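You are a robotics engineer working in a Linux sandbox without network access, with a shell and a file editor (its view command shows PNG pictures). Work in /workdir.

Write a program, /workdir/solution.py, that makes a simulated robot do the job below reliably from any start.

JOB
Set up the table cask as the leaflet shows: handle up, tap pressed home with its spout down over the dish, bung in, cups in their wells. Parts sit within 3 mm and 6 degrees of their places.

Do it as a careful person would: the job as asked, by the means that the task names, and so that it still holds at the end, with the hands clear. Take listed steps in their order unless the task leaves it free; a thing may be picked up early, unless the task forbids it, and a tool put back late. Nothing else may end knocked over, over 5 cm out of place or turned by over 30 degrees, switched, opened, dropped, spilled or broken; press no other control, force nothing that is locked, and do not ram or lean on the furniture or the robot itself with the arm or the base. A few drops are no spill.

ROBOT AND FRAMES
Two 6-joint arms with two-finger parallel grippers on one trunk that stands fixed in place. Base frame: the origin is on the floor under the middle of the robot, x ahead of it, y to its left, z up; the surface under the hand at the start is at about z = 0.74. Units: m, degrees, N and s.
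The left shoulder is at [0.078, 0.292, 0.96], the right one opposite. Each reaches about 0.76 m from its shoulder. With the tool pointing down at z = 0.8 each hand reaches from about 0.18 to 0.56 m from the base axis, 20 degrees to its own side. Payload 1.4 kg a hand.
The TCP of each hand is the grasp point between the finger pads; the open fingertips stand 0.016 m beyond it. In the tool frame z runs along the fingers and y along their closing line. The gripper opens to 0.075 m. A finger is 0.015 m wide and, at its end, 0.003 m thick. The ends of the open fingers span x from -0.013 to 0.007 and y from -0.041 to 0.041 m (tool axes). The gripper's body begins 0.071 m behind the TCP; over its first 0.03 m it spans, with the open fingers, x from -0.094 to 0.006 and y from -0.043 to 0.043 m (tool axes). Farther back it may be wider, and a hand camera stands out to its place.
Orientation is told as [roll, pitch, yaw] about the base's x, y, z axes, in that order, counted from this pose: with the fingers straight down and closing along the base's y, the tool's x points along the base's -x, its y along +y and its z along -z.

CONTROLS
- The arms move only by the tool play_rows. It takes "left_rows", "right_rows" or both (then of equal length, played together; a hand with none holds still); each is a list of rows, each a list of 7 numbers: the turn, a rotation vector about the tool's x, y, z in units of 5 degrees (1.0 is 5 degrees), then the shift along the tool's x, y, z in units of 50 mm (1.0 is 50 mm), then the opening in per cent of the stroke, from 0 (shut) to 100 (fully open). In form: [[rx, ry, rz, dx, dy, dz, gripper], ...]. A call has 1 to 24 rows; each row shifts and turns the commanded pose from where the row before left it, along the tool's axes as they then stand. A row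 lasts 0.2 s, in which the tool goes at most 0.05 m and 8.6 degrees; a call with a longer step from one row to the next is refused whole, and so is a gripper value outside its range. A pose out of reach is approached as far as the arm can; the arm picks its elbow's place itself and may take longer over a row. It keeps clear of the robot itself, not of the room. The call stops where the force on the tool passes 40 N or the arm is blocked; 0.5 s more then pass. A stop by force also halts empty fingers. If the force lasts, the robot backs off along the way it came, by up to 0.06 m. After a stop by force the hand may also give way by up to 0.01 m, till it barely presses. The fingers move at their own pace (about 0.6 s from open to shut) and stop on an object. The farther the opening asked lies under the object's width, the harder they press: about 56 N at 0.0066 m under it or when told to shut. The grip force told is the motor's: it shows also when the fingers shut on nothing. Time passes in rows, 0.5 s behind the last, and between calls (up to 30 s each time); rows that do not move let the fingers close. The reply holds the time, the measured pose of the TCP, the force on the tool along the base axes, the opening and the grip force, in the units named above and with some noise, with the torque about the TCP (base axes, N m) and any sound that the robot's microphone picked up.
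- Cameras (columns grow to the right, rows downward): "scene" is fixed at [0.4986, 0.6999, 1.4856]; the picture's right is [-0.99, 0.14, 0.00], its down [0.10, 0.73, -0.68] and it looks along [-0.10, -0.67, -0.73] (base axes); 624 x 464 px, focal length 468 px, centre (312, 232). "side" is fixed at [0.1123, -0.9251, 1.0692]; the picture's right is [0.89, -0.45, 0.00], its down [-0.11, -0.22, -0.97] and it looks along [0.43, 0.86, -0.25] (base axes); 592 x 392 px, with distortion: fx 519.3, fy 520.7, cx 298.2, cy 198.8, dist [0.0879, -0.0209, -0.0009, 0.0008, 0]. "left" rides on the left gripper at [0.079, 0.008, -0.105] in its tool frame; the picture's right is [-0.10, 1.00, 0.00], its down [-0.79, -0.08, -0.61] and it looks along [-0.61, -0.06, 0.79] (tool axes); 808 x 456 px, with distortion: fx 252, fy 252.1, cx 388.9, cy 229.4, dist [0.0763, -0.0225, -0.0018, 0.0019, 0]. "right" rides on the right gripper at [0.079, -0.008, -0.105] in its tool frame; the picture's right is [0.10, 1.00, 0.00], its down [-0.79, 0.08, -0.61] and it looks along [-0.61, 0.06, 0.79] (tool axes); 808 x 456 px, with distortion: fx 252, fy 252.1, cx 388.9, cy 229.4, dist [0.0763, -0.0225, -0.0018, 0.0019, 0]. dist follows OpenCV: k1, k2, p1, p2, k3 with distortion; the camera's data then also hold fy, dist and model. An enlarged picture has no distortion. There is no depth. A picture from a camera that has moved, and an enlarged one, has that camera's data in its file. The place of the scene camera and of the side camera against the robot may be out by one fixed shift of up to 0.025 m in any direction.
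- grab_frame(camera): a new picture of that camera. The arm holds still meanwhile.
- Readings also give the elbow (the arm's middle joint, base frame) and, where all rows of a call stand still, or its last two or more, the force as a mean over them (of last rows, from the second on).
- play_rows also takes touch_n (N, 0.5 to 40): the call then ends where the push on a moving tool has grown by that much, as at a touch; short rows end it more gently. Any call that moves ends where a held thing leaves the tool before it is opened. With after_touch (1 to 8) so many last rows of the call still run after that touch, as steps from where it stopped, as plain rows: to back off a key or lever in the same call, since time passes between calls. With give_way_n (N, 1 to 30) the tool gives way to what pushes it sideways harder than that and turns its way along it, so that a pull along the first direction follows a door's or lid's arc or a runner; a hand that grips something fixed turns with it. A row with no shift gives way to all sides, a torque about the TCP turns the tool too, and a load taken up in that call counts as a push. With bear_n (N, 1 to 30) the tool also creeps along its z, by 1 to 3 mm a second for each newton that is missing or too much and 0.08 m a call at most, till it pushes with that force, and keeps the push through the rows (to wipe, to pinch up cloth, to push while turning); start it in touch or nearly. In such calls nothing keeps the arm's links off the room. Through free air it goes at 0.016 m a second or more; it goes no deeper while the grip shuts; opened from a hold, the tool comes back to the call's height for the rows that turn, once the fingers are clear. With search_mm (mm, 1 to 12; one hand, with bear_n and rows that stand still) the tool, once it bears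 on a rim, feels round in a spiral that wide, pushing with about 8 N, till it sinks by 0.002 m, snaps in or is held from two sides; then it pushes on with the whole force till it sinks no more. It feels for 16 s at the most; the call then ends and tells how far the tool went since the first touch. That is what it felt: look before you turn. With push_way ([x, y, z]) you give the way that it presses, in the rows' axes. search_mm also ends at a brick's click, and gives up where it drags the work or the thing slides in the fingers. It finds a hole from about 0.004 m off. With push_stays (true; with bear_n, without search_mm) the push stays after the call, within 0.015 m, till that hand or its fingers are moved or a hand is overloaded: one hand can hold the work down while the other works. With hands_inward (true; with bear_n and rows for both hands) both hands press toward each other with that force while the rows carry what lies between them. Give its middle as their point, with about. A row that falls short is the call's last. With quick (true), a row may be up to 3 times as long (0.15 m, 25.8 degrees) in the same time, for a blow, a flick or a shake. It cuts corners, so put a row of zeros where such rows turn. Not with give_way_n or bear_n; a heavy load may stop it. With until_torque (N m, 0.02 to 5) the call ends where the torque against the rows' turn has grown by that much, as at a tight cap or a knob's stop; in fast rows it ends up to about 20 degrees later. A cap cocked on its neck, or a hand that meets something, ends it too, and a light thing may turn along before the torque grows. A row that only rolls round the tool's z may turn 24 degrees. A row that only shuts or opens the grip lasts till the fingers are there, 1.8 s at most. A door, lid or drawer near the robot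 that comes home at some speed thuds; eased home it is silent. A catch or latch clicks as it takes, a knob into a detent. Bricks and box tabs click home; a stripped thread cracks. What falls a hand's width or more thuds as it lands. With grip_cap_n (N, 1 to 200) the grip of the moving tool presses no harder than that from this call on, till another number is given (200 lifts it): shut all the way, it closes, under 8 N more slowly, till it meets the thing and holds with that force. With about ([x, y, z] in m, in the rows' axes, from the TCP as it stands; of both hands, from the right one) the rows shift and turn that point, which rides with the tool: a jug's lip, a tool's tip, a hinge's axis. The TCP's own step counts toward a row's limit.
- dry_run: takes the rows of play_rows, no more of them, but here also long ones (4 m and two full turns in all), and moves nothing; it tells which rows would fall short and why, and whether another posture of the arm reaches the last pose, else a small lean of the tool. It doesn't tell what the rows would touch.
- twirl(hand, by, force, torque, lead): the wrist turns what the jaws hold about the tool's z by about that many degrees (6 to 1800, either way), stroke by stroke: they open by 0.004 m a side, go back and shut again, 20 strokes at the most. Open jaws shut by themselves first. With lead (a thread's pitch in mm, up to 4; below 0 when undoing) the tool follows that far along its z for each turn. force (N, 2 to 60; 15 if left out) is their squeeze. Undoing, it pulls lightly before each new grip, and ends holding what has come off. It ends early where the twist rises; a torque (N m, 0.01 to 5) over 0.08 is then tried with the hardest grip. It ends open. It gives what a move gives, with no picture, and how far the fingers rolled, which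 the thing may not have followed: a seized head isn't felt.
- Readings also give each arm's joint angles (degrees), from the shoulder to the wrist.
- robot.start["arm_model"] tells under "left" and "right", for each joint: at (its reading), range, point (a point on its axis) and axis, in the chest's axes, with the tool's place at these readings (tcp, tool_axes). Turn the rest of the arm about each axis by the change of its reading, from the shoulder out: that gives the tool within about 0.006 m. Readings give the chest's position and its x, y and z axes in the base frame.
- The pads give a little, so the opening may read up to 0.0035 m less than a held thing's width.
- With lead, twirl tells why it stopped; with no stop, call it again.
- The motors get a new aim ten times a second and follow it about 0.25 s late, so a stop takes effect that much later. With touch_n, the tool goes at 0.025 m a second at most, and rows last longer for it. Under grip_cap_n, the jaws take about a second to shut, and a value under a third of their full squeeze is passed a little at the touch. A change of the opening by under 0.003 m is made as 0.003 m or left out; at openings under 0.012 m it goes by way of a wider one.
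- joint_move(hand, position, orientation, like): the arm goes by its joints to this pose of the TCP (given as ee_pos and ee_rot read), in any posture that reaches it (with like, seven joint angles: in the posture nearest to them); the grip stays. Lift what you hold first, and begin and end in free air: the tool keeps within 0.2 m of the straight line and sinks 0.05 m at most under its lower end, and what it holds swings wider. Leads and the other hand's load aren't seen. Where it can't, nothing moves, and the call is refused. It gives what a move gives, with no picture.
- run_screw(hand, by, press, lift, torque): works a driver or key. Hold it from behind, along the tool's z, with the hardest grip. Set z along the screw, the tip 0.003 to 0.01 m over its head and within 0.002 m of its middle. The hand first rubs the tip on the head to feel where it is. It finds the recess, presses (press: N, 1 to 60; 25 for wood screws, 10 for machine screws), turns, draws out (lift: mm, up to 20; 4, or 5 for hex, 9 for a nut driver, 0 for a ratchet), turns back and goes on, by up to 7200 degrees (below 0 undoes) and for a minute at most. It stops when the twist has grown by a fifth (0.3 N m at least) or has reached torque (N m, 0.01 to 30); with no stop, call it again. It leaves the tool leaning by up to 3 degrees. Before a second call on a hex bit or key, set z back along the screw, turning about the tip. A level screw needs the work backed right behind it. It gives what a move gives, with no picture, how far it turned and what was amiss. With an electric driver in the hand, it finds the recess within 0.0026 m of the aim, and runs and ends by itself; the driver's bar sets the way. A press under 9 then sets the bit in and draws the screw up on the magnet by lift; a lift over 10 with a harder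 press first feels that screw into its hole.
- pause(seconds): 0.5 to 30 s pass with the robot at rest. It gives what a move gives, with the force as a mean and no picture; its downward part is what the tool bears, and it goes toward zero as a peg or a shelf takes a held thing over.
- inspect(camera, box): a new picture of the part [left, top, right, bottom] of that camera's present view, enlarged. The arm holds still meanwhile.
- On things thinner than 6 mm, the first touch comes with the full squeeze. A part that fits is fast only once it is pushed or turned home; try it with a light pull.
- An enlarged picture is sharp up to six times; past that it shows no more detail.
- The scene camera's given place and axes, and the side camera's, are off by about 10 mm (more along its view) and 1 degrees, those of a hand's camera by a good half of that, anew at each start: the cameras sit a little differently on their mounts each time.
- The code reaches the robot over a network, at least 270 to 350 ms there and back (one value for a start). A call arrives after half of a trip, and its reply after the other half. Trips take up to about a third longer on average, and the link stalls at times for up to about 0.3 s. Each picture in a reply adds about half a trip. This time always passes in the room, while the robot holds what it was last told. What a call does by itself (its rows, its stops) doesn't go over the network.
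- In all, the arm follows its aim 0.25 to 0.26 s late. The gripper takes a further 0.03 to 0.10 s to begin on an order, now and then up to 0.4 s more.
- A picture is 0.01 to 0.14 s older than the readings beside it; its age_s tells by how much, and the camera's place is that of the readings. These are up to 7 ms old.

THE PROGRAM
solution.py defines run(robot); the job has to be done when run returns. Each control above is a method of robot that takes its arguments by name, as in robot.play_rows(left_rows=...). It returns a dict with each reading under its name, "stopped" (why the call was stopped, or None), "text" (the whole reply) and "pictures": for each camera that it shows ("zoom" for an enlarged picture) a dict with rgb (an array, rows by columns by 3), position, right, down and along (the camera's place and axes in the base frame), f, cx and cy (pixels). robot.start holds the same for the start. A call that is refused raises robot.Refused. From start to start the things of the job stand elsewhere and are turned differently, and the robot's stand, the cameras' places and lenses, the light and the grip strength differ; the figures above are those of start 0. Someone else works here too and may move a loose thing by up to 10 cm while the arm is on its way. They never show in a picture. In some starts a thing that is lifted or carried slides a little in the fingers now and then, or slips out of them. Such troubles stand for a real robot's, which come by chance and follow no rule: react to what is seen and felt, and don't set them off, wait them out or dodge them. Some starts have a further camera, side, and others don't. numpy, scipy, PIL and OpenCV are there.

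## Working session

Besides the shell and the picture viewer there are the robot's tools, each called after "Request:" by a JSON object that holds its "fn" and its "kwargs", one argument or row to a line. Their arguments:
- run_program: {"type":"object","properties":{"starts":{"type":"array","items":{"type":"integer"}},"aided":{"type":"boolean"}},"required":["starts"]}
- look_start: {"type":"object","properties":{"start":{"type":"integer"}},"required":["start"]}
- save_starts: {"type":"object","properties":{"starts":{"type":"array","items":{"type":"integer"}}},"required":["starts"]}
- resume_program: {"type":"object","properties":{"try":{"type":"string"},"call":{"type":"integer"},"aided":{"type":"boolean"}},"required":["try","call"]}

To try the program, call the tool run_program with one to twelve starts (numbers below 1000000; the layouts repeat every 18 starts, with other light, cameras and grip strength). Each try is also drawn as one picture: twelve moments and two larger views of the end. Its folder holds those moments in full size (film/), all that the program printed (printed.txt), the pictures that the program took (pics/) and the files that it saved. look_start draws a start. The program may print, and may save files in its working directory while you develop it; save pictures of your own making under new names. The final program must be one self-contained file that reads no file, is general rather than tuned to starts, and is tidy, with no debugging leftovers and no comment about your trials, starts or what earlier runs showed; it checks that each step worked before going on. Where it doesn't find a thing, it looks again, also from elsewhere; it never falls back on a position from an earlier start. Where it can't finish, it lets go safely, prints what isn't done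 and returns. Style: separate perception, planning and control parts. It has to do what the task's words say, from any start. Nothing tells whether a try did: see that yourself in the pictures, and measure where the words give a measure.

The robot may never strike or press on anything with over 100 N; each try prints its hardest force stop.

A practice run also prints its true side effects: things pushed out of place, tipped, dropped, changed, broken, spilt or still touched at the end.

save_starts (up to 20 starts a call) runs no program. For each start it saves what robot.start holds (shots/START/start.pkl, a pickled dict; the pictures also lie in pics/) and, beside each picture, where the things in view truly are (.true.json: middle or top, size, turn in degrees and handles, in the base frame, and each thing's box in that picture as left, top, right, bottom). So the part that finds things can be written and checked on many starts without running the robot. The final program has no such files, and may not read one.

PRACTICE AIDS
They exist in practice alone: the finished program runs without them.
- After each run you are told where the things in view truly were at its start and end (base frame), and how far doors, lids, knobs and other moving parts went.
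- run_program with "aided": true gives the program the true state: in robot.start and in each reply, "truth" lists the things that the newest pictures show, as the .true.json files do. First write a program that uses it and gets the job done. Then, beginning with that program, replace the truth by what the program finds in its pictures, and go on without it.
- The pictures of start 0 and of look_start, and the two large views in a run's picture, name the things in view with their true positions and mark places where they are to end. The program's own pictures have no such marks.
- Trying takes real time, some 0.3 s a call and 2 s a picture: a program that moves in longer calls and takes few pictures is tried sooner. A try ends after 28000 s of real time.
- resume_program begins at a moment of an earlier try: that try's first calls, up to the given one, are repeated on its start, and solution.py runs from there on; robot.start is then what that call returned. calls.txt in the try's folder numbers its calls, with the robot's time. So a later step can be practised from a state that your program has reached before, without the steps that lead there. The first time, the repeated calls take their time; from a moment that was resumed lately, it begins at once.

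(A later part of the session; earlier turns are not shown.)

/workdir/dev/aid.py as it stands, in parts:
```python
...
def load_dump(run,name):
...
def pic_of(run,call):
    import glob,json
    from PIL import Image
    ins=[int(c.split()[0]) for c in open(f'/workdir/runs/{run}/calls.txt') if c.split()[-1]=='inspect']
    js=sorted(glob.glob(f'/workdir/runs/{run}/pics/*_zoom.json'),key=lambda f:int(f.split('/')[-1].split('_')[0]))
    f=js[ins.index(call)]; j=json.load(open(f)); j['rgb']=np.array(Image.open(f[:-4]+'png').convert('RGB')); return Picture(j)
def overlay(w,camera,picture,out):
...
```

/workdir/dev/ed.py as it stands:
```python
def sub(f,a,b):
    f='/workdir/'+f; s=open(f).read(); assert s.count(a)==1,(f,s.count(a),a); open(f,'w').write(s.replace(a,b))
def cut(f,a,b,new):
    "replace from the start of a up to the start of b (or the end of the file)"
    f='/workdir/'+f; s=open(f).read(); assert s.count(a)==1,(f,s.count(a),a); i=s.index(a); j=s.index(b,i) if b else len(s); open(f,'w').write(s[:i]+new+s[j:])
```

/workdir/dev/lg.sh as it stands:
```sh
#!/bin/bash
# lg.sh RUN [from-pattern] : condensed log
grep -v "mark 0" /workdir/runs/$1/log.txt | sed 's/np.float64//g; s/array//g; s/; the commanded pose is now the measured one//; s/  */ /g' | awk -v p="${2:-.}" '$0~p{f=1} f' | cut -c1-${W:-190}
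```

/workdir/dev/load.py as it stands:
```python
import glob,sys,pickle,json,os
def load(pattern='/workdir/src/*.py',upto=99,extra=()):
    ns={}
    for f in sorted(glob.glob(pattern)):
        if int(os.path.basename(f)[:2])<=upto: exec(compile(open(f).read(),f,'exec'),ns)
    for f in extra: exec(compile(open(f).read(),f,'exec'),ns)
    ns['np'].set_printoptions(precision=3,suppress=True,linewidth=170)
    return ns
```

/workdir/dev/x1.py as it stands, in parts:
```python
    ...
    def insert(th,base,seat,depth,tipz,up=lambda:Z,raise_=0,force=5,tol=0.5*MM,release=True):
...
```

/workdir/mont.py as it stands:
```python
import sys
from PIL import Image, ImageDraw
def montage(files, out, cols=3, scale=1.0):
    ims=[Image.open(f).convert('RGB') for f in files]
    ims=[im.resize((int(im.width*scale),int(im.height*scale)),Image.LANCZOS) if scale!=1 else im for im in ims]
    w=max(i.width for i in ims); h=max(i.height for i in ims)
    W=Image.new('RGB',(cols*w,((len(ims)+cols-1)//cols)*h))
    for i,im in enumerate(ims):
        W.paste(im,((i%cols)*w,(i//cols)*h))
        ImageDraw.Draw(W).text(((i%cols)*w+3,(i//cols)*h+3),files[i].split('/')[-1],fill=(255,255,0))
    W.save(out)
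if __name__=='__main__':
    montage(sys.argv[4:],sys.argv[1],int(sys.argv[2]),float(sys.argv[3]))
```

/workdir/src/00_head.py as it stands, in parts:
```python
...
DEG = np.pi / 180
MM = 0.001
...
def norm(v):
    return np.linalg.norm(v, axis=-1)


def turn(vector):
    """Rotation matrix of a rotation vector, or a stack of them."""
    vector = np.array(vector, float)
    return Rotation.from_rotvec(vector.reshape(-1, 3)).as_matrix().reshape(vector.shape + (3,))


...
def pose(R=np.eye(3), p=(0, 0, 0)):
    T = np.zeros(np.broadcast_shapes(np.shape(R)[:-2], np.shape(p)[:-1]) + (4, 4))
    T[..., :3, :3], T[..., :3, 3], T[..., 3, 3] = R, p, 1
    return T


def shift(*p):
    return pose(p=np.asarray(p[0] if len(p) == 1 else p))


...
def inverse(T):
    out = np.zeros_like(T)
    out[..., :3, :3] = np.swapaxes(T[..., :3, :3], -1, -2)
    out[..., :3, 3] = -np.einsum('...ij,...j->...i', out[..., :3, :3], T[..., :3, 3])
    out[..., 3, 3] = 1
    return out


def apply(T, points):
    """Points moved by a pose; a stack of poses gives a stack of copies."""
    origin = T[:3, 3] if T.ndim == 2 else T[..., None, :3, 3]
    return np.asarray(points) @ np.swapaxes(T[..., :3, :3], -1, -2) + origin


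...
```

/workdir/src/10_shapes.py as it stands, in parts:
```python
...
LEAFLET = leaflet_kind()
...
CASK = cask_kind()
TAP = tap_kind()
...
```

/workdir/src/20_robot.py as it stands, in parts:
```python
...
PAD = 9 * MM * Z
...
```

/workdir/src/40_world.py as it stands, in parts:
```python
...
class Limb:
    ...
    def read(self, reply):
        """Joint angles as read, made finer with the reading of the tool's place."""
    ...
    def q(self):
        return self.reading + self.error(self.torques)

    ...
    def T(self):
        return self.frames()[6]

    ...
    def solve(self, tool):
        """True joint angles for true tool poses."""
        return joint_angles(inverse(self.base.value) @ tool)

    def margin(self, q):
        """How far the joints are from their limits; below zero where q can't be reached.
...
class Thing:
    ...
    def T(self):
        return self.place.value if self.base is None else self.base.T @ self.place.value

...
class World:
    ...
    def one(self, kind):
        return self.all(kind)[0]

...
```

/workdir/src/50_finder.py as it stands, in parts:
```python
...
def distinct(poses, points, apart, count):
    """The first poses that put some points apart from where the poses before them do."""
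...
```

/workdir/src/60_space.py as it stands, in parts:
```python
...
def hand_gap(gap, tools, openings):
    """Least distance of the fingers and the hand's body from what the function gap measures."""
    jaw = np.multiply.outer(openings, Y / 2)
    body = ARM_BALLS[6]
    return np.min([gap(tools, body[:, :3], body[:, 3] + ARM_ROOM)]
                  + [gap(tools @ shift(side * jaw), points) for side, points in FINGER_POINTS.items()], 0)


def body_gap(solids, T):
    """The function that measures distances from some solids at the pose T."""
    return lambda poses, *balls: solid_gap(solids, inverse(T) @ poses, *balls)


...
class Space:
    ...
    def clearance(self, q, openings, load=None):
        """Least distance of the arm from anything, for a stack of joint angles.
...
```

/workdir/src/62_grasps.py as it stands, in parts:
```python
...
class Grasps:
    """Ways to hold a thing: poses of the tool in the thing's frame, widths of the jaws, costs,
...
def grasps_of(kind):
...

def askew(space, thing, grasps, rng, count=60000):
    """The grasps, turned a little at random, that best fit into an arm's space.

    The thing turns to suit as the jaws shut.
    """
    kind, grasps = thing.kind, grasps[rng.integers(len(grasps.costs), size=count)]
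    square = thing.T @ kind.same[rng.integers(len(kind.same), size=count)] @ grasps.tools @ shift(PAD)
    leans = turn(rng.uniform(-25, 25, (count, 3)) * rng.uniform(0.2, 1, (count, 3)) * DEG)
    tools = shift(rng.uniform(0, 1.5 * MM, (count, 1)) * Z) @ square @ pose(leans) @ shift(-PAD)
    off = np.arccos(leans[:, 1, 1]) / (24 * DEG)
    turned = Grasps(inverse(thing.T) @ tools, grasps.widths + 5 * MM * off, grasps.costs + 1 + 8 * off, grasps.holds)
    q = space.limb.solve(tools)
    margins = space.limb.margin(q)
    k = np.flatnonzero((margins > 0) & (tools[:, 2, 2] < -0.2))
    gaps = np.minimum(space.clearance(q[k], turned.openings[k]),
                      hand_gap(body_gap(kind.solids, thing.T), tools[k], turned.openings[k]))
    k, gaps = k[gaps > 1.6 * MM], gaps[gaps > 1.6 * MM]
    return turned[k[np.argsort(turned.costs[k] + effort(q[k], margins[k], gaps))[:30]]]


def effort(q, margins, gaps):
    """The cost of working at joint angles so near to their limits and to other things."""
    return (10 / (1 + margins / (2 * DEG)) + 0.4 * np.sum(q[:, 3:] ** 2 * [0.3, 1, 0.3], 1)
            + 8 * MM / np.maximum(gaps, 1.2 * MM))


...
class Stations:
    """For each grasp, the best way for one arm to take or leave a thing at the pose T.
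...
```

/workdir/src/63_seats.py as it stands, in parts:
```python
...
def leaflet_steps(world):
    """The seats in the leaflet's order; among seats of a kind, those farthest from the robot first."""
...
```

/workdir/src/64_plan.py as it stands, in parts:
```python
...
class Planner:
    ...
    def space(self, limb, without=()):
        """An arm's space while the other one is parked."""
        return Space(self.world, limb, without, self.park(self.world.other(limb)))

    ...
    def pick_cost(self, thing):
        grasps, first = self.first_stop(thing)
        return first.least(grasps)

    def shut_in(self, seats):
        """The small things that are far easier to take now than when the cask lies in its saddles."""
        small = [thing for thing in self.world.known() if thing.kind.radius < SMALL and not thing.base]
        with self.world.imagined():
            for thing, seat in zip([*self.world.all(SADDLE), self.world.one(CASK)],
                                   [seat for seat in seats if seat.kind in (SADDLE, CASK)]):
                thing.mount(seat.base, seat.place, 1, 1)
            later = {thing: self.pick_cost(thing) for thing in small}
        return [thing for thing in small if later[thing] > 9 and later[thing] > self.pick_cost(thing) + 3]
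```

```bash
cd /workdir; W=170 dev/lg.sh 027_start26 | grep -v "line_up" | head -70; ls runs/027_start26 | head -50
```

```text
 9 4 identify scene plinth [ 0.449 -0.055] -> ('plinth', ([ 0.459, -0.051, 0.752]), -89, ([0., 0., 1.]))
 10 4 identify scene leaflet [ 0.788 -0.042] -> ('leaflet', ([ 0.783, -0.041, 0.874]), 0, ([-0., -0., 1.]))
 11 4 identify scene cask [ 0.535 -0.275] -> ('cask', ([ 0.569, -0.267, 0.816]), -100, ([ 0., -0., 1.]))
 15 4 identify scene saddle rack [0.563 0.184] -> ('saddle rack', ([0.563, 0.184, 0.748]), 90, ([-0., -0., 1.]))
 16 4 identify scene tap block [0.573 0.023] -> None
 20 4 identify scene tap block [0.451 0.177] -> ('tap block', ([0.448, 0.179, 0.75 ]), -90, ([ 0., -0., 1.]))
 23 4 identify scene cup [ 0.479 -0.381] -> ('cup', ([ 0.48 , -0.38 , 0.763]), -158, ([ 0., -0., 1.]))
 25 4 identify scene cup [ 0.655 -0.395] -> ('cup', ([ 0.655, -0.395, 0.763]), -82, ([0., 0., 1.]))
 28 4 identify scene cup [ 0.395 -0.375] -> ('cup', ([ 0.394, -0.376, 0.763]), 40, ([-0., -0., 1.]))
 31 4 identify scene cup [ 0.475 -0.23 ] -> ('cup', ([ 0.474, -0.23 , 0.763]), -55, ([-0., 0., 1.]))
 34 4 identify scene dish [0.375 0.32 ] -> ('dish', ([0.373, 0.321, 0.751]), -61, ([-0., -0., 1.]))
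 35 4 identify scene tap [ 0.362 -0.048] -> None
 36 4 identify scene tap [ 0.396 -0.05 ] -> None
 40 4 identify scene tap [0.397 0.118] -> ('bung', ([0.381, 0.117, 0.754]), -165, ([0., 0., 1.]))
 41 4 identify scene tap [0.537 0.058] -> None
 44 4 identify scene tap [0.657 0.021] -> ('tap', ([0.657, 0.022, 0.748]), -90, ([1. , 0.2, 0. ]))
 50 74 find_handle [-0.4 0.7 0.1 0.1 0.1 -0.1]
 50 74 survey missing [] off: 
 54 74 TOW saddle rack [ 0. 1. 0. 0. 0. 18.1] left 0.012
 82 168 towed saddle rack [ 0. 1. 18.1] got [-0.7 -2.4 18. ]
 82 168 FILL saddle [ 0.553 -0.048 0.764]
 82 168 plan ('left', '', (7.2), 12, ([46., -0., 57.]), ([-0.9, -0. , -0.5])) 2s
 96 195 picked 11.0 [-0.4 0.3 -0.3 0.6 0.1 0.1]
 96 195 plan ('left', '', (3.5), 13, ([46., -0., 57.]), ([-0.9, 0. , -0.5])) 1s
 121 254 pushed [ 0.1 0.3 0.3 -0.1 0.1 0. ] 
 126 262 => 0.3 mm 0.2 deg [ -0.3 -0.1 0.3 0. 0.2 179.9]
 126 262 FILL saddle [ 0.47 -0.05 0.764]
 126 262 plan ('left', '', (6.0), 12, ([31., -0., 41.]), ([-0.8, -0. , -0.6])) 2s
 140 284 picked 11.4 [ 0. 0.3 -1.2 0.4 -0.1 -0.1]
 140 284 plan ('left', '', (2.2), 13, ([32., -0., 41.]), ([-0.8, 0. , -0.6])) 1s
 162 332 pushed [ 0.2 -0. 0.3 -0.1 0.1 -0.3] 
 167 339 => 0.3 mm 0.3 deg [ -0.3 0.2 0.3 -0. -0.3 179.8]
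 167 339 FILL dish [ 0.403 -0.051 0.753]
 167 339 plan ('left', '', (5.4), 48, ([-3., -3., 27.]), ([ 0.2, 0.2, -1. ])) 4s
 183 375 picked 46.2 [0.7 0. 0.6 0.1 0.2 0.3]
 183 375 plan ('left', '', (4.8), 48, ([-3., -3., 27.]), ([ 0.2, 0.2, -1. ])) 3s
 201 417 pushed [-1. -1. 1.9 -0.3 0.6 -0.1] 
 206 425 => 0.6 mm 0.1 deg [-0.9 -1. 0.2 0. 0.1 -0.1]
 206 425 FILL cask [ 0.581 -0.046 0.864]
 206 425 plan ('right', 'T', (25.4), 24, ([ 6., -20., 156.]), ([-0.6, 0. , -0.8])) 36s
 224 479 picked 23.5 [-0.5 -0. -1.6 -0.1 0.5 -0. ]
 224 479 plan ('right', 'T', (11.0), 26, ([ 8., -20., 157.]), ([-0.6, 0. , -0.8])) 5s
 237 509 track cask main 0.98 ['scene', 'side', 'right'] [ 4.1 -0.5 -1.1 -0.8 -0.5 1. ]
 237 509 put down cask table [ 2.2 2.5 -0.3 -0. -0. 1.4]
 237 509 plan ('right', '', (3.9), 16, ([-0., 80., 87.]), ([ 0. , -0.3, -1. ])) 5s
 254 549 track cask main 0.96 ['scene', 'side', 'right'] [-1.8 4.3 -5.1 4. -0.2 -2.1]
 254 549 picked 15.6 [-1.1 -0.2 1.6 0.7 4.2 -2. ]
 254 549 plan ('right', '', (1.6), 18, ([ 0., 81., 85.]), ([ 0. , -0.4, -0.9])) 1s
 283 636 pushed [-0.2 -0.3 1. -0.4 0.2 -0.6] 
 288 643 => 0.9 mm 0.6 deg [-0.3 -0.3 1. -0.2 0.3 -0.5]
 288 643 FILL tap [ 0.428 -0.05 0.844]
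 288 643 plan None 6s
 288 643 TROUBLE no way to bring the tap @ ['attempt', 'fill']
 288 643 FILL tap [ 0.428 -0.05 0.844]
 288 643 plan None 6s
 288 643 TROUBLE no way to bring the tap @ ['attempt', 'fill']
 288 643 FILL tap [ 0.428 -0.05 0.844]
 288 643 plan None 5s
 288 643 TROUBLE no way to bring the tap @ ['attempt', 'fill']
 288 643 FILL tap [ 0.428 -0.05 0.844]
 288 643 plan None 5s
 288 643 TROUBLE no way to bring the tap @ ['attempt', 'fill']
 288 643 FILL bung [ 0.549 -0.048 0.916]
 288 643 plan ('right', '', (3.9), 22, ([ 6., 6., 28.]), ([-0.6, -0.6, -0.6])) 4s
 308 716 picked 20.7 [-0.6 0.2 -0.3 0.3 -0.8 0. ]
 308 716 plan ('right', '', (1.9), 23, ([ 6., 5., 28.]), ([-0.6, -0.6, -0.6])) 1s
 332 790 pushed [ 0.3 0.5 -0.3 -0.7 -0.3 0.5] 
 336 798 pushed [ 0.1 0.5 -0.4 -0.3 -0.2 -0.1] 
 341 806 => 0.1 mm 0.2 deg [ 0.3 0.2 -0. 0.1 0.3 -135.1]
 341 806 FILL cup [ 0.529 -0.146 0.753]
calls.txt
film
film.png
log.txt
pics
printed.txt
solution.py
v0051s_scene.jpg
v0052s_side.jpg
v0053s_left.jpg
v0054s_right.jpg
w0054s.pkl
w0082.pkl
w0126.pkl
w0167.pkl
w0206.pkl
w0288.pkl
w0288t.pkl
w0341.pkl
w0375.pkl
w0413.pkl
w0450.pkl
```

```bash
cd /workdir; cat dev/pre.py; cat dev/aid.py | head -70; cat dev/resume.py; cat dev/ed.py; grep -n "JOINT_LOW\|JOINT_HIGH" src/20_robot.py | head -3
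cat > /tmp/t26.py <<'E'
exec(open('/workdir/dev/pre.py').read())
j=load_dump('027_start26','w0082')
w=j.world if hasattr(j,'world') else j
p=Planner(w); seats=leaflet_steps(w); tap=w.one(TAP)
print(tap.T, tap.base, tap.kind.radius)
for i in range(3):
    t=time.time(); print(p.pick_cost(tap), [t.kind.name for t in p.shut_in(seats)], time.time()-t)
E
OMP_NUM_THREADS=1 python /tmp/t26.py
```

```text
import sys; sys.path.insert(0,'/workdir/dev')
from load import load
globals().update(load(extra=['/workdir/dev/aid.py']))
NAMES={'cask plinth':PLINTH,'cask saddle':SADDLE,'table cask':CASK,'wooden bung':BUNG,'drip dish':DISH,'tasting cup':CUP,'brass tap':TAP,'tap block':BLOCK,'saddle rack':RACK}
np.set_printoptions(precision=3,suppress=True,linewidth=170)
def truth_poses(t):
    k=NAMES[t['name']]; c=np.array(t['centre']); T=shift(c[0],c[1],TABLE_Z)@spin(Z,t['yaw']*DEG)
    if k is SADDLE: return [shift(0,0,0.017)@T]
    if k is CASK: return [T@shift(0,-0.019,0)]
    if k is BUNG and t['tilt']>135: return [T@BUNG.rests[1]]
    if k is BUNG and t['tilt']>45 or k is TAP:
        return [shift(c[0],c[1],TABLE_Z)@spin(Z,a*DEG)@shift(-apply(r,k.middle)*[1,1,0])@r for a in range(0,360,15) for r in (k.rests[:2] if k is TAP else k.rests[2:])]
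    return [T]
LEAF={0:(.814,-.176,0),1:(.807,.056,-2),2:(0.799,-0.075,0),3:(.801,-.045,4),4:(.81,.12,0),5:(.804,-.151,3),6:(.805,.262,-1),7:(.80,.093,-3),8:(.809,-.04,0),9:(.805,.109,-3),10:(.812,.105,-1),11:(.796,.133,-1),12:(.766,.236,0),13:(.781,-.026,6),14:(.80,.08,0),15:(.784,.065,-6),16:(.814,.151,-1),17:(.786,.097,-1)}
def aid_world(world,truth,choose=None,n=None):
    used=set()
    for t in truth:
        if t['name'] not in NAMES: continue
        k=NAMES[t['name']]; thing=[x for x in world.all(k) if x not in used][0]; used.add(thing)
        G=truth_poses(t); thing.put(G[0] if len(G)==1 else choose(thing,G,t),(1,1,0.3),(0.2,0.2,1))
    if not world.one(RACK).known:
        a,b=[s.T for s in world.all(SADDLE)]; T=a.copy(); T[:3,3]=(a[:3,3]+b[:3,3])/2; T[2,3]=TABLE_Z; world.one(RACK).put(T,(1,1,.3),(.2,.2,1))
    for s in world.all(SADDLE): s.set_on(world.one(RACK))
    x,y,a=LEAF[n or 0]; world.one(LEAFLET).put(shift(x,y,TABLE_Z)@spin(Z,a*DEG)@shift(-0.095,0,0),5,1)
def load_start(n):
    import pickle,json,glob
    st=pickle.load(open(f'/workdir/shots/{n}/start.pkl','rb')); truth={}
    for f in glob.glob(f'/workdir/shots/{n}/pics/*.true.json'):
        for t in json.load(open(f))['things']: truth[(t['name'],tuple(t['centre']))]=t
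    return st,list(truth.values())
_aid=aid_world
def aid_world(world,truth,choose=None,n=None):
    _aid(world,truth,choose,n); t=world.one(TAP)
    if t.known: t.put(shift(0,0,TABLE_Z+9*MM-t.T[2,3])@t.T,1,1)

def load_dump(run,name):
    import pickle,re
    n=int(re.search(r'start(\d+)',run).group(1)); st=pickle.load(open(f'/workdir/shots/{n%18}/start.pkl','rb')); d=pickle.load(open(f'/workdir/runs/{run}/{name}.pkl','rb'))
    if 'start' in d: st={**d['start'],'pictures':{k:{**p,'rgb':np.zeros(p['rgb'],np.uint8)} for k,p in d['start']['pictures'].items()}}
    st=dict(st); pics=dict(st['pictures'])
    side=len(d['f'][1])>27
    if side: pics['side']=pics.get('side',pics['scene'])
    else: pics.pop('side',None)
    st['pictures']=pics; w=World(st); w.filter.restore(d['f'])
    for t,(b,k) in zip(w.things,d['things']):
        t.known=k; t.base=None if b is None else (w.limbs if b[0]=='L' else w.things)[b[1]]
        if t.limb: t.limb.held=t
    for l,v in zip(w.limbs,d['limbs']): l.aim,l.reading,l.torques,l.opening=v
    return w,d

def pic_of(run,call):
    import glob,json
    from PIL import Image
    ins=[int(c.split()[0]) for c in open(f'/workdir/runs/{run}/calls.txt') if c.split()[-1]=='inspect']
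    js=sorted(glob.glob(f'/workdir/runs/{run}/pics/*_zoom.json'),key=lambda f:int(f.split('/')[-1].split('_')[0]))
    f=js[ins.index(call)]; j=json.load(open(f)); j['rgb']=np.array(Image.open(f[:-4]+'png').convert('RGB')); return Picture(j)
def overlay(w,camera,picture,out):
    from PIL import Image
    im=np.ascontiguousarray(picture.rgb.copy()); scr=w.screens(camera); C=inverse(camera.T)
    for th in w.known():
        o=Outline(th.kind.mesh,C@th.T,picture,scr(th),300)
        if len(o)==0: continue
        off,st=edge_peaks(picture,o,3); good=(st*np.exp(-0.5*off**2)).max(1)>0.15
        for u,g in zip(o.pixels,good): cv2.circle(im,tuple(np.round(u*16).astype(int)),12,(0,255,0) if g else (255,0,255),-1,cv2.LINE_AA,4)
    Image.fromarray(im).save(out)
"""python dev/resume.py RUN DUMP [extra.py]: builds solution.py to go on from that dump."""
import sys,pickle,re,base64,zlib,subprocess
run,name=sys.argv[1:3]; d=pickle.load(open(f'/workdir/runs/{run}/{name}.pkl','rb'))
if 'start' not in d:
    st=pickle.load(open(f"/workdir/shots/{run.split('start')[1]}/start.pkl",'rb')); st={k:v for k,v in st.items() if k!='text'}
    st['pictures']={k:{**p,'rgb':p['rgb'].shape} for k,p in st['pictures'].items()}; d['start']=st; d['calls']=int(name[1:5])
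open('/tmp/state.py','w').write('STATE=%r\n'%base64.b64encode(zlib.compress(pickle.dumps(d))).decode())
subprocess.run(['python','/workdir/build.py','/workdir/dev/dbg.py','/tmp/state.py']+sys.argv[3:]); print('resume',run,'call',d['calls'])
def sub(f,a,b):
    f='/workdir/'+f; s=open(f).read(); assert s.count(a)==1,(f,s.count(a),a); open(f,'w').write(s.replace(a,b))
def cut(f,a,b,new):
    "replace from the start of a up to the start of b (or the end of the file)"
    f='/workdir/'+f; s=open(f).read(); assert s.count(a)==1,(f,s.count(a),a); i=s.index(a); j=s.index(b,i) if b else len(s); open(f,'w').write(s[:i]+new+s[j:])
10:JOINT_LOW = np.array([-140, -86, 19, -87, -82, -117]) * DEG
11:JOINT_HIGH = np.array([140, 116, 173, 87, 82, 117]) * DEGTraceback (most recent call last):
  File "/tmp/t26.py", line 4, in <module>
    p=Planner(w); seats=leaflet_steps(w); tap=w.one(TAP)
                        ~~~~~~~~~~~~~^^^
  File "/workdir/src/63_seats.py", line 56, in leaflet_steps
    plinth, cask = world.one(PLINTH), world.one(CASK)
                   ^^^^^^^^^
AttributeError: 'tuple' object has no attribute 'one'
```

View /workdir/runs/027_start26/v0051s_scene.jpg

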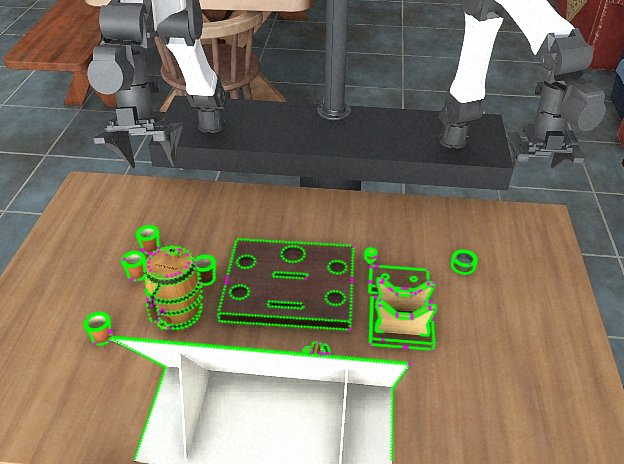

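```bash
cd /workdir; cat > /tmp/t26.py <<'E'
exec(open('/workdir/dev/pre.py').read())
for run,name in (('027_start26','w0082'),('027_start26','w0288'),('025_start8',None)):
    if name is None:
        import glob; name=sorted(glob.glob(f'/workdir/runs/{run}/w*.pkl'))[1].split('/')[-1][:-4]
    w,d=load_dump(run,name)
    p=Planner(w); seats=leaflet_steps(w); tap=w.one(TAP)
    print(run,name,tap.T, tap.base, tap.kind.radius, w.one(LEAFLET).T[:3,3], [ (l.base.value-l.root)[:3,3] for l in w.limbs])
    for i in range(2):
        t=time.time(); print(p.pick_cost(tap), [t.kind.name for t in p.shut_in(seats)], time.time()-t)
E
OMP_NUM_THREADS=1 python /tmp/t26.py; grep -l FETCH runs/*/log.txt; grep -A4 FETCH runs/025_start8/log.txt | cut -c1-200
```

```text
027_start26 w0082 [[-0.002  0.038 -0.999  0.673]
 [-0.204  0.978  0.038  0.022]
 [ 0.979  0.204  0.006  0.748]
 [ 0.     0.     0.     1.   ]] None 0.03001570422295636 [ 0.711 -0.042  0.741] [array([-0.018,  0.002,  0.001]), array([-0.004,  0.001,  0.001])]
runs/020_start1/log.txt
runs/020_start4/log.txt
runs/025_start22/log.txt
runs/025_start8/log.txt
runs/027_start19/log.txt
  94    171 FETCH tap [0.664 0.029 0.748]
 110    220     track tap main 0 ['side', 'right'] [0. 0. 0. 0. 0. 0.]
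 112    220     track tap main 0 ['side', 'right'] [-0.  0.  0.  0.  0.  0.]
 112    220 TROUBLE the tap is not where it was @ ['fetch', 'pick', 'see']
 114    220     track tap main 0.71 ['side', 'right'] [ 16.9  -1.1  -2.6  -0.2 -24.4   2.2]Traceback (most recent call last):
  File "/tmp/t26.py", line 9, in <module>
    t=time.time(); print(p.pick_cost(tap), [t.kind.name for t in p.shut_in(seats)], time.time()-t)
      ^^^^
NameError: name 'time' is not defined. Did you forget to import 'time'?
```

```bash
cd /workdir; sed -i '1s/import sys;/import sys,time,glob;/' dev/pre.py; OMP_NUM_THREADS=1 python /tmp/t26.py; W=170 dev/lg.sh 027_start19 | grep -A6 FETCH | head -30; W=170 dev/lg.sh 025_start22 | grep -A6 FETCH | head -30
```

```text
027_start26 w0082 [[-0.002  0.038 -0.999  0.673]
 [-0.204  0.978  0.038  0.022]
 [ 0.979  0.204  0.006  0.748]
 [ 0.     0.     0.     1.   ]] None 0.03001570422295636 [ 0.711 -0.042  0.741] [array([-0.018,  0.002,  0.001]), array([-0.004,  0.001,  0.001])]
inf [] 6.218918085098267
17.14705675939156 [] 5.664459228515625
027_start26 w0288 [[-0.002  0.039 -0.999  0.673]
 [-0.204  0.978  0.039  0.023]
 [ 0.979  0.204  0.006  0.748]
 [ 0.     0.     0.     1.   ]] None 0.03001570422295636 [ 0.712 -0.041  0.742] [array([-0.018,  0.003,  0.002]), array([-0.005,  0.001, -0.   ])]
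inf ['tap'] 5.830853700637817
16.9823599587313 [] 5.775897979736328
025_start8 w0112t [[ 0.015  0.052 -0.999  0.675]
 [-0.181  0.982  0.049  0.026]
 [ 0.983  0.18   0.024  0.78 ]
 [ 0.     0.     0.     1.   ]] <Limb object at 0x7fea197b45f0> 0.03001570422295636 [ 0.715 -0.035  0.74 ] [array([-0.016,  0.004, -0.   ]), array([ 0.003,  0.005, -0.001])]
0.0 [] 3.1091387271881104
0.0 [] 3.0379621982574463
 80 156 FETCH bung [0.656 0.098 0.754]
 94 187 picked 20.7 [-0.5 -0.2 0.8 -0.1 -0. 0.2]
 107 215 put down bung table [-0.9 -1.4 0.3 -0.2 0.1 -0.1]
 107 215 fetched [0.501 0.494 0.755]
 107 215 FILL saddle [0.582 0.059 0.764]
 107 215 plan ('left', '', (8.0), 12, ([36., -0., 57.]), ([ 0.9, 0. , -0.5])) 2s
 121 240 picked 11.1 [-1.3 -0.2 0.6 0. -0.2 -0.1]
 87 164 FETCH tap [0.661 0.115 0.748]
 100 199 picked 3.7 [ 0.1 -0. 0.1 -0.4 0.2 -0.3]
 112 228 put down tap table [ 0.1 -1.5 -1.4 0. 0.5 0.4]
 112 228 fetched [0.58 0.482 0.749]
 112 228 FILL saddle [0.56 0.111 0.764]
 112 228 plan ('left', '', (5.2), 12, ([ 2., 0., 38.]), ([ 0.3, -0. , -1. ])) 2s
 127 255 track saddle main 0.75 ['scene', 'side', 'left'] [-0.9 -1.4 -0.9 -3.1 0.9 -2.2]
```

```bash
cd /workdir; cat > /tmp/t26.py <<'E'
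exec(open('/workdir/dev/pre.py').read())
w,d=load_dump('027_start26','w0082')
p=Planner(w); tap=w.one(TAP); g=grasps_of(TAP)
for limb in w.limbs:
    sp=p.space(limb,[tap]); tools=tap.T@g.tools; q=limb.solve(tools); m=limb.margin(q)
    k=np.flatnonzero(m>-0.05); gaps=sp.clearance(q[k],g.openings[k])
    print(limb.name,len(k))
    o=np.argsort(-gaps)[:14]
    for i in o: print(round(gaps[i]/MM,1),round(m[k[i]]/DEG,1),round(g.widths[k[i]]/MM),(g.tools[k[i],:3,3]/MM).round(),tools[k[i],:3,2].round(2),tools[k[i],:3,0].round(2),(q[k[i]]/DEG).round())
    a=askew(sp,tap,g,p.rng); print('askew',len(a.costs),a.costs[:5]); 
    if len(a.costs):
        s=Stations(sp,TAP,tap.T,a); print(s.costs.round(1))
        tools=tap.T@a.tools; q=limb.solve(tools)
        for i in range(min(6,len(q))): print(round(a.widths[i]/MM),(a.tools[i,:3,3]/MM).round(),tools[i,:3,2].round(2),tools[i,:3,1].round(2),(q[i]/DEG).round(),(limb.margin(q[i])/DEG).round(1),sp.clearance(q[i:i+1],a.openings[i:i+1])/MM)
E
OMP_NUM_THREADS=1 python /tmp/t26.py
```

```text
left 133
-5.7 -0.6 47 [ 8.  1. 36.] [ 0.7  -0.   -0.71] [-0.71  0.05 -0.7 ] [-29.  85.  26.  29. -19. -19.]
-15.9 6.6 47 [ 6.  1. 37.] [ 0.81 -0.01 -0.59] [-0.59  0.05 -0.81] [-30.  74.  54.   3. -23. -16.]
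-18.5 3.2 47 [ 6. -1. 37.] [ 0.81  0.09 -0.58] [-0.59  0.19 -0.79] [-32.  79.  44.  10. -30. -11.]
-21.2 -0.3 47 [ 6. -2. 37.] [ 0.81  0.19 -0.55] [-0.58  0.32 -0.75] [-34.  87.  28.  20. -37.  -5.]
-27.9 21.6 18 [ 1.  3. 42.] [ 0.87 -0.44 -0.21] [-0.49 -0.78 -0.4 ] [-20.  77.  82. -56.   7. -65.]
-28.9 12.4 47 [ 5.  0. 38.] [ 0.89 -0.02 -0.46] [-0.46  0.04 -0.89] [-31.  71.  67. -17. -26. -13.]
-29.1 20.8 18 [ 0.  1. 40.] [ 0.87 -0.44 -0.21] [-0.49 -0.78 -0.4 ] [-20.  77.  81. -56.   6. -65.]
-30.9 9.6 47 [ 5. -1. 38.] [ 0.89  0.06 -0.45] [-0.45  0.2  -0.87] [-33.  74.  61. -12. -32.  -6.]
-31.9 6.6 48 [ 5. -1. 38.] [ 0.89  0.13 -0.43] [-0.45  0.35 -0.82] [-35.  78.  54.  -8. -38.   2.]
-33.1 11.5 18 [ 0.  3. 40.] [ 0.68 -0.72 -0.15] [-0.73 -0.66 -0.14] [-14.  87.  65. -52.  32. -77.]
-33.7 4.0 18 [ 0.  9. 36.] [ 0.27 -0.94 -0.2 ] [0.96 0.27 0.06] [-14.  84.  67. -40.  58. 111.]
-34.2 4.1 18 [ 0.  6. 34.] [ 0.27 -0.94 -0.2 ] [0.96 0.27 0.06] [-14.  85.  66. -39.  58. 111.]
-34.9 8.9 18 [ 2.  6. 40.] [ 0.56 -0.74 -0.37] [-0.83 -0.49 -0.26] [-13.  81.  60. -23.  37. -57.]
-36.6 18.9 18 [ 0.  3. 42.] [ 0.87 -0.48 -0.1 ] [-0.49 -0.85 -0.18] [-19.  84.  78. -66.  10. -79.]
askew 0 []
right 141
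-8.7 2.8 47 [ 8. -1. 36.] [ 0.71  0.12 -0.7 ] [-0.7   0.17 -0.69] [31. 79. 39. 19. 15. 32.]
-9.5 0.6 47 [ 9. -2. 35.] [ 0.59  0.28 -0.75] [-0.8   0.25 -0.54] [27. 84. 28. 28.  1. 36.]
-12.2 7.1 47 [ 8. -2. 36.] [ 0.71  0.24 -0.66] [-0.7   0.29 -0.65] [28. 74. 53.  6.  7. 37.]
-15.9 4.4 47 [ 6.  1. 37.] [ 0.81 -0.01 -0.59] [-0.59  0.05 -0.81] [34. 78. 45. 10. 27. 25.]
-18.5 8.6 47 [ 6. -1. 37.] [ 0.81  0.09 -0.58] [-0.59  0.19 -0.79] [32. 73. 57. -1. 21. 31.]
-21.2 12.4 47 [ 6. -2. 37.] [ 0.81  0.19 -0.55] [-0.58  0.32 -0.75] [ 30.  71.  65. -10.  14.  37.]
-28.9 9.7 47 [ 5.  0. 38.] [ 0.89 -0.02 -0.46] [-0.46  0.04 -0.89] [ 36.  75.  59. -10.  32.  22.]
-30.9 13.1 47 [ 5. -1. 38.] [ 0.89  0.06 -0.45] [-0.45  0.2  -0.87] [ 34.  72.  67. -18.  26.  28.]
-31.9 16.2 48 [ 5. -1. 38.] [ 0.89  0.13 -0.43] [-0.45  0.35 -0.82] [ 32.  71.  72. -25.  21.  35.]
-32.0 6.9 18 [ 4. -7. 37.] [ 0.48  0.83 -0.28] [ 0.87 -0.46  0.14] [  23.   78.   79.  -47.  -35. -109.]
-32.4 21.1 18 [ 2. -3. 42.] [ 0.91  0.4  -0.15] [-0.42  0.86 -0.28] [ 26.  81.  80. -62.   2.  75.]
-37.6 9.6 18 [ 4. -7. 39.] [ 0.62  0.75 -0.26] [ 0.79 -0.59  0.18] [  26.   79.   81.  -54.  -23. -107.]
-41.9 3.9 18 [ 2. -9. 33.] [ 0.04  1.   -0.06] [ 1.   -0.04 -0.01] [ 16.  99.  44. -42. -72. -99.]
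-42.3 3.4 18 [ 2. -6. 32.] [ 0.04  1.   -0.06] [ 1.   -0.04 -0.01] [ 16.  99.  42. -41. -72. -98.]
askew 1 [11.964]
[inf]
9 [18. 13. 30.] [ 0.3   0.69 -0.66] [-0.92  0.01 -0.4 ] [ 25.  85.  26.  30. -30. -62.] 0.3 [10.128]
```

```bash
cd /workdir
cat > /tmp/e1.py <<'E'
import sys; sys.path.insert(0,'/workdir/dev')
from ed import *
cut('src/62_grasps.py','def askew(','def effort(','''def askew(space, thing, grasps, rng, count=20000):
    """The grasps, turned a little, that best fit into an arm's space; each round varies the best of the last.

    The thing turns to suit as the jaws shut.
    """
    kind, grasps = thing.kind, grasps[rng.integers(len(grasps.costs), size=count)]
    square = thing.T @ kind.same[rng.integers(len(kind.same), size=count)] @ grasps.tools @ shift(PAD)
    changes = rng.uniform(-1, 1, (count, 4)) * rng.uniform(0.2, 1, (count, 4))
    for jolt in (0.4, 0.25, 0.12, 0):
        leans = turn(changes[:, :3] * 28 * DEG)
        tools = shift(abs(changes[:, 3:]) * 1.5 * MM * Z) @ square @ pose(leans) @ shift(-PAD)
        off = np.arccos(leans[:, 1, 1]) / (24 * DEG)
        turned = Grasps(inverse(thing.T) @ tools, grasps.widths + 5 * MM * off, grasps.costs + 1 + 8 * off, grasps.holds)
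        q = space.limb.solve(tools)
        margins = space.limb.margin(q)
        k = np.flatnonzero((margins > -4 * DEG) & (tools[:, 2, 2] < -0.2))
        gaps = np.minimum(space.clearance(q[k], turned.openings[k]),
                          hand_gap(body_gap(kind.solids, thing.T), tools[k], turned.openings[k]))
        lack = np.maximum(2 - gaps / MM, 0) + 2 * np.maximum(0.5 - margins[k] / DEG, 0)
        k = k[np.argsort(turned.costs[k] + effort(q[k], np.maximum(margins[k], 0), gaps) + 3 * lack)]
        k = k[distinct(tools[k], np.eye(3) * 0.1, (0.5 + 3 * jolt) * 10 * MM, 40)]
        if not jolt or not len(k):
            return turned[k]
        k = np.repeat(k, 50)
        grasps, square, changes = grasps[k], square[k], changes[k]
        jolts = jolt * rng.normal(size=changes.shape) * (np.arange(len(k)) % 50 > 0)[:, None]
        changes = np.clip(changes + jolts, -1, 1)


''')
sub('src/64_plan.py','''        return [thing for thing in small if later[thing] > 9 and later[thing] > self.pick_cost(thing) + 3]''',
'''        return [thing for thing in small if later[thing] > 15 or later[thing] > max(self.pick_cost(thing) + 3, 9)]''')
sub('src/64_plan.py','''        """The small things that are far easier to take now than when the cask lies in its saddles."""''',
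'''        """The small things that will be hard to take when the cask lies in its saddles."""''')
E
python /tmp/e1.py
cat > /tmp/t26.py <<'E'
exec(open('/workdir/dev/pre.py').read())
w,d=load_dump('027_start26','w0082')
p=Planner(w); tap=w.one(TAP); g=grasps_of(TAP)
for off in (0,-10,10,25):
  for l in w.limbs: l.base.value=shift(off*MM,0,0)@l.base.value
  for rep in range(2):
    for limb in w.limbs:
        t=time.time(); sp=p.space(limb,[tap])
        a=askew(sp,tap,g,p.rng)
        s=Stations(sp,TAP,tap.T,a); c=s.costs+a.costs; i=c.argmin(); T=s.tools[i]; q=limb.solve(T)
        print(off,limb.name,np.isfinite(c).sum(),round(c[i],1),round(a.costs[i],1),round(a.widths[i]/MM),(a.tools[i,:3,3]/MM).round(),T[:3,2].round(2),T[:3,1].round(2),(q/DEG).round(),(limb.margin(q)/DEG).round(1),f'{time.time()-t:.1f}s')
  for l in w.limbs: l.base.value=shift(-off*MM,0,0)@l.base.value
E
OMP_NUM_THREADS=1 python /tmp/t26.py
```

```text
0 left 13 19.9 14.2 12 [17. 25. 32.] [ 0.43 -0.41 -0.8 ] [ 0.8  -0.25  0.55] [-24.  74.  45.  27.  12.  84.] 3.6 1.3s
0 right 40 16.6 10.9 9 [17. 12. 31.] [ 0.31  0.74 -0.59] [-0.93  0.12 -0.34] [ 24.  80.  39.  17. -34. -54.] 2.6 1.3s
0 left 7 20.9 12.5 11 [16. 27. 31.] [ 0.36 -0.48 -0.8 ] [ 0.84 -0.22  0.5 ] [-22.  77.  37.  34.  18.  83.] 1.3 1.5s
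0 right 40 16.7 12.0 9 [16. 12. 31.] [ 0.33  0.75 -0.57] [-0.92  0.12 -0.38] [ 24.  78.  44.  12. -33. -54.] 4.0 1.3s
-10 left 0 inf 15.3 55 [ 8.  4. 35.] [ 0.64 -0.36 -0.68] [0.56 0.82 0.1 ] [-24.  78.  42.  14.   4.  11.] 2.0 1.4s
-10 right 37 18.5 12.6 10 [17. 12. 31.] [ 0.34  0.75 -0.56] [-0.9   0.09 -0.43] [ 24.  80.  40.  13. -34. -58.] 2.2 1.3s
-10 left 0 inf 15.1 54 [ 7.  4. 36.] [ 0.61 -0.38 -0.69] [0.58 0.81 0.06] [-24.  79.  39.  17.   6.  10.] 1.1 1.3s
-10 right 30 19.3 12.6 9 [16. 12. 31.] [ 0.34  0.76 -0.55] [-0.91  0.13 -0.39] [ 24.  81.  40.  12. -34. -54.] 2.1 1.3s
10 left 39 16.4 5.6 48 [ 9.  2. 36.] [ 0.65 -0.07 -0.76] [ 0.06  1.   -0.04] [-28.  81.  31.  30. -14. -20.] 0.8 1.4s
10 right 40 16.7 12.1 9 [17. 12. 31.] [ 0.31  0.75 -0.59] [-0.92  0.09 -0.37] [ 24.  76.  47.  12. -34. -56.] 3.8 1.2s
10 left 37 14.5 5.2 48 [ 9.  2. 36.] [ 0.66 -0.05 -0.75] [ 0.07  1.   -0.01] [-28.  81.  32.  28. -15. -19.] 1.0 1.4s
10 right 40 16.4 11.1 9 [17. 12. 31.] [ 0.31  0.74 -0.6 ] [-0.93  0.11 -0.34] [ 25.  77.  44.  15. -33. -54.] 2.9 1.3s
25 left 34 12.7 5.7 49 [ 9.  2. 35.] [ 0.65 -0.06 -0.76] [ 0.07  1.   -0.01] [-29.  75.  42.  24. -15. -20.] 2.7 1.6s
25 right 40 16.9 11.3 8 [16. 12. 31.] [ 0.31  0.74 -0.6 ] [-0.94  0.14 -0.32] [ 25.  72.  55.   8. -33. -51.] 3.2 1.4s
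25 left 40 12.3 5.5 48 [ 9.  1. 36.] [ 0.67 -0.05 -0.74] [ 0.03  1.   -0.03] [-29.  74.  46.  21. -16. -22.] 3.9 1.4s
25 right 40 16.3 11.6 9 [17. 12. 31.] [ 0.3   0.75 -0.59] [-0.93  0.09 -0.37] [ 25.  71.  56.   8. -34. -55.] 3.7 1.3s
```

```bash
cd /workdir; cat > /tmp/t.py <<'E'
exec(open('/workdir/dev/pre.py').read())
for run in ('027_start32','027_start25','027_start28','027_start29','027_start38','027_start30','027_start33'):
    last=None
    for f in sorted(glob.glob(f'/workdir/runs/{run}/w*.pkl')):
        name=f.split('/')[-1][:-4]; w,d=load_dump(run,name); c=w.one(CASK)
        if c.known and c.base is None and c.T[2,2]<0.9:
            s=(round(np.degrees(np.arctan2(c.T[2,0],c.T[2,1]))),round(np.degrees(np.arcsin(c.T[2,2]))),tuple(apply(c.T,np.array([0,0,.07])).round(2).tolist()))
            if s!=last: print(run,name,'roll,pitch,pos',s,round(apply(c.T,np.array([0,0,.07]))[2]-0.74,4),'yaw',round(np.degrees(np.arctan2(c.T[1,2],c.T[0,2]))))
            last=s
E
OMP_NUM_THREADS=1 python /tmp/t.py; sed -n 20,124p src/00_head.py; W=170 dev/lg.sh 027_start32 "FILL cask" | head -30
```

```text
027_start32 w0296 roll,pitch,pos (152, 0, (0.49, -0.2, 0.79)) 0.0512 yaw 146
027_start32 w0334 roll,pitch,pos (153, 0, (0.49, -0.19, 0.79)) 0.0512 yaw 146
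027_start25 w0456 roll,pitch,pos (-134, 0, (0.25, 0.45, 0.79)) 0.0519 yaw 111
027_start28 w0875 roll,pitch,pos (117, -2, (0.37, 0.42, 0.79)) 0.0516 yaw 79
027_start29 w0553t roll,pitch,pos (27, 0, (0.29, 0.42, 0.79)) 0.0516 yaw -120
027_start38 w1372t roll,pitch,pos (52, 0, (0.41, -0.41, 0.79)) 0.0518 yaw 118
X, Y, Z = np.eye(3)


# ======================================================================================
# Geometry
# ======================================================================================

def unit(v):
    v = np.asarray(v, float)
    return v / np.maximum(np.linalg.norm(v, axis=-1, keepdims=True), 1e-12)


def norm(v):
    return np.linalg.norm(v, axis=-1)


def turn(vector):
    """Rotation matrix of a rotation vector, or a stack of them."""
    vector = np.array(vector, float)
    return Rotation.from_rotvec(vector.reshape(-1, 3)).as_matrix().reshape(vector.shape + (3,))


def turn_vector(R):
    return Rotation.from_matrix(np.reshape(R, (-1, 3, 3))).as_rotvec().reshape(R.shape[:-1])


def pose(R=np.eye(3), p=(0, 0, 0)):
    T = np.zeros(np.broadcast_shapes(np.shape(R)[:-2], np.shape(p)[:-1]) + (4, 4))
    T[..., :3, :3], T[..., :3, 3], T[..., 3, 3] = R, p, 1
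    return T


def shift(*p):
    return pose(p=np.asarray(p[0] if len(p) == 1 else p))


def spin(axis, angle):
    return pose(turn(np.multiply.outer(angle, axis)))


def inverse(T):
    out = np.zeros_like(T)
    out[..., :3, :3] = np.swapaxes(T[..., :3, :3], -1, -2)
    out[..., :3, 3] = -np.einsum('...ij,...j->...i', out[..., :3, :3], T[..., :3, 3])
    out[..., 3, 3] = 1
    return out


def apply(T, points):
    """Points moved by a pose; a stack of poses gives a stack of copies."""
    origin = T[:3, 3] if T.ndim == 2 else T[..., None, :3, 3]
    return np.asarray(points) @ np.swapaxes(T[..., :3, :3], -1, -2) + origin


def twist_pose(twist):
    """Pose of a small motion [shift, turn]."""
    return pose(turn(twist[3:]), twist[:3])


def pose_twist(T):
    return np.concatenate([T[..., :3, 3], turn_vector(T[..., :3, :3])], -1)


def adjoint(T):
    """Turns a small motion in the frame T into the same motion in the frame that T is given in."""
    R = T[:3, :3]
    return np.block([[R, np.cross(T[:3, 3], R.T).T], [np.zeros((3, 3)), R]])


def spread(shifts, turns):
    """Covariance of a small motion from its standard deviations in millimetres and degrees."""
    return np.diag(np.r_[np.ones(3) * shifts * MM, np.ones(3) * turns * DEG] ** 2)


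def frame(z, y, origin=(0, 0, 0)):
    """Pose with this z axis, whose y axis is as near to y as can be."""
    z = unit(z)
    x = unit(np.cross(y, z))
    return pose(np.stack(np.broadcast_arrays(x, np.cross(z, x), z), -1), origin)


def swing(a, b):
    """The least rotation that takes direction a to direction b, or a stack of them."""
    axis = np.cross(a, b)
    axis = np.where(norm(axis)[..., None] > 1e-9, axis, np.cross(a, np.eye(3)[np.argmin(np.abs(a), -1)]))
    return turn(unit(axis) * angle_between(a, b)[..., None])


def part_way(A, B, share):
    """The pose, or poses, at a share of the straight way from A to B."""
    move = np.multiply.outer(share, pose_twist(inverse(A) @ B))
    return A @ pose(turn(move[..., 3:]), move[..., :3])


def far_apart(A, B, shift_, turn_):
    move = pose_twist(inverse(A) @ B)
    return norm(move[:3]) > shift_ or norm(move[3:]) > turn_


def yaw_of(T):
    return np.arctan2(T[1, 0], T[0, 0])


def angle_between(a, b):
    return np.arccos(np.clip(np.sum(unit(a) * unit(b), -1), -1, 1))
 233 466 FILL cask [0.473 0.17 0.864]
 233 466 plan ('right', 'T', (23.5), 24, ([ -5., -11., 152.]), ([ 0.5, -0.8, -0.3])) 14s
 250 514 track cask main 0.94 ['scene', 'side', 'right'] [-1.7 -2.7 1.7 -0.2 0.1 7.8]
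 250 514 picked 21.9 [ 1.5 1.7 -2.3 7.5 -0. 2.6]
 250 514 plan ('right', 'T', (11.8), 24, ([ -5., -8., 152.]), ([ 0.4, -0.9, -0.3])) 2s
 262 536 put down cask table [ 0.7 0.1 -0.2 -0.1 0.1 0.2]
 262 536 plan ('right', '', (6.0), 16, ([-2., 86., 80.]), ([ 0.5, -0.8, -0.3])) 2s
 278 572 track cask main 0.98 ['scene', 'side', 'right'] [-4.1 3.4 -6.9 2.6 1.5 -2.4]
 278 572 picked 15.4 [-4. -0.3 -1.1 -2.2 -3.2 -0.5]
 278 572 plan ('right', '', (2.8), 17, ([-3., 86., 84.]), ([ 0.5, -0.8, -0.3])) 0s
 279 577 STOPPED play_rows row 5 (right hand): the held thing left the tool
 280 578 TROUBLE stopped in row 5 (right hand): the held thing left the tool @ ['travel', 'follow', 'play']
 288 580 identify scene cask [ 0.505 -0.185] -> None
 291 580 identify scene cask [ 0.496 -0.197] -> ('cask', ([ 0.492, -0.183, 0.776]), 56, ([ 0.6, -0.8, 0. ]))
 296 600 find_handle [-0. -0.2 0.1 -0. -0. 6.4]
 296 600 FILL cask [0.473 0.17 0.864]
 296 600 plan None 1s
 296 600 TROUBLE no way to bring the cask @ ['attempt', 'fill']
 296 600 FILL cask [0.473 0.17 0.864]
 296 600 plan None 0s
 296 600 TROUBLE no way to bring the cask @ ['attempt', 'fill']
 296 600 FILL cask [0.473 0.17 0.864]
 296 600 plan None 0s
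 296 600 TROUBLE no way to bring the cask @ ['attempt', 'fill']
 296 600 FILL cask [0.473 0.17 0.864]
 296 600 plan None 0s
 296 600 TROUBLE no way to bring the cask @ ['attempt', 'fill']
 296 600 FILL cup [0.584 0.152 0.753]
 296 600 plan ('left', '', (4.1), 43, ([ 4., -4., 48.]), ([-0.4, 0.4, -0.8])) 1s
 317 686 picked 42.8 [ 0.7 -0. 0.3 -0.1 -0. 0.5]
```

```bash
cd /workdir; grep -n "inspect" runs/027_start32/calls.txt | sed -n 1,400p | awk '$1+0>=280 && $1+0<=300' | head -20; cat > /tmp/t.py <<'E'
exec(open('/workdir/dev/pre.py').read())
run='027_start32'
w,d=load_dump(run,'w0296')
print([c.name for c in w.cameras])
ins=[int(c.split()[0]) for c in open(f'/workdir/runs/{run}/calls.txt') if c.split()[-1]=='inspect']
calls=[c for c in ins if 292<=c<=296]; print(calls)
fs=[]
for c in calls:
    p=pic_of(run,c); cam=min(w.cameras,key=lambda k:norm(k.T[:3,3]-p.told[:3,3])); overlay(w,cam,p,f'/tmp/o{c}.jpg'); fs.append(f'/tmp/o{c}.jpg'); print(c,cam.name)
import subprocess; subprocess.run(['python','mont.py','/tmp/m.jpg','2','0.8']+fs)
E
OMP_NUM_THREADS=1 python /tmp/t.py
```

```text
282:282 580.0 s inspect
283:283 580.5 s inspect
284:284 581.1 s inspect
285:285 581.7 s inspect
286:286 583.3 s inspect
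287:287 587.0 s inspect
288:288 587.5 s inspect
289:289 589.0 s inspect
290:290 592.5 s inspect
291:291 593.0 s inspect
294:294 600.8 s inspect
295:295 601.4 s inspect
296:296 601.9 s inspect
['scene', 'side', 'left', 'right']
[294, 295, 296]
294 scene
295 side
296 right
```

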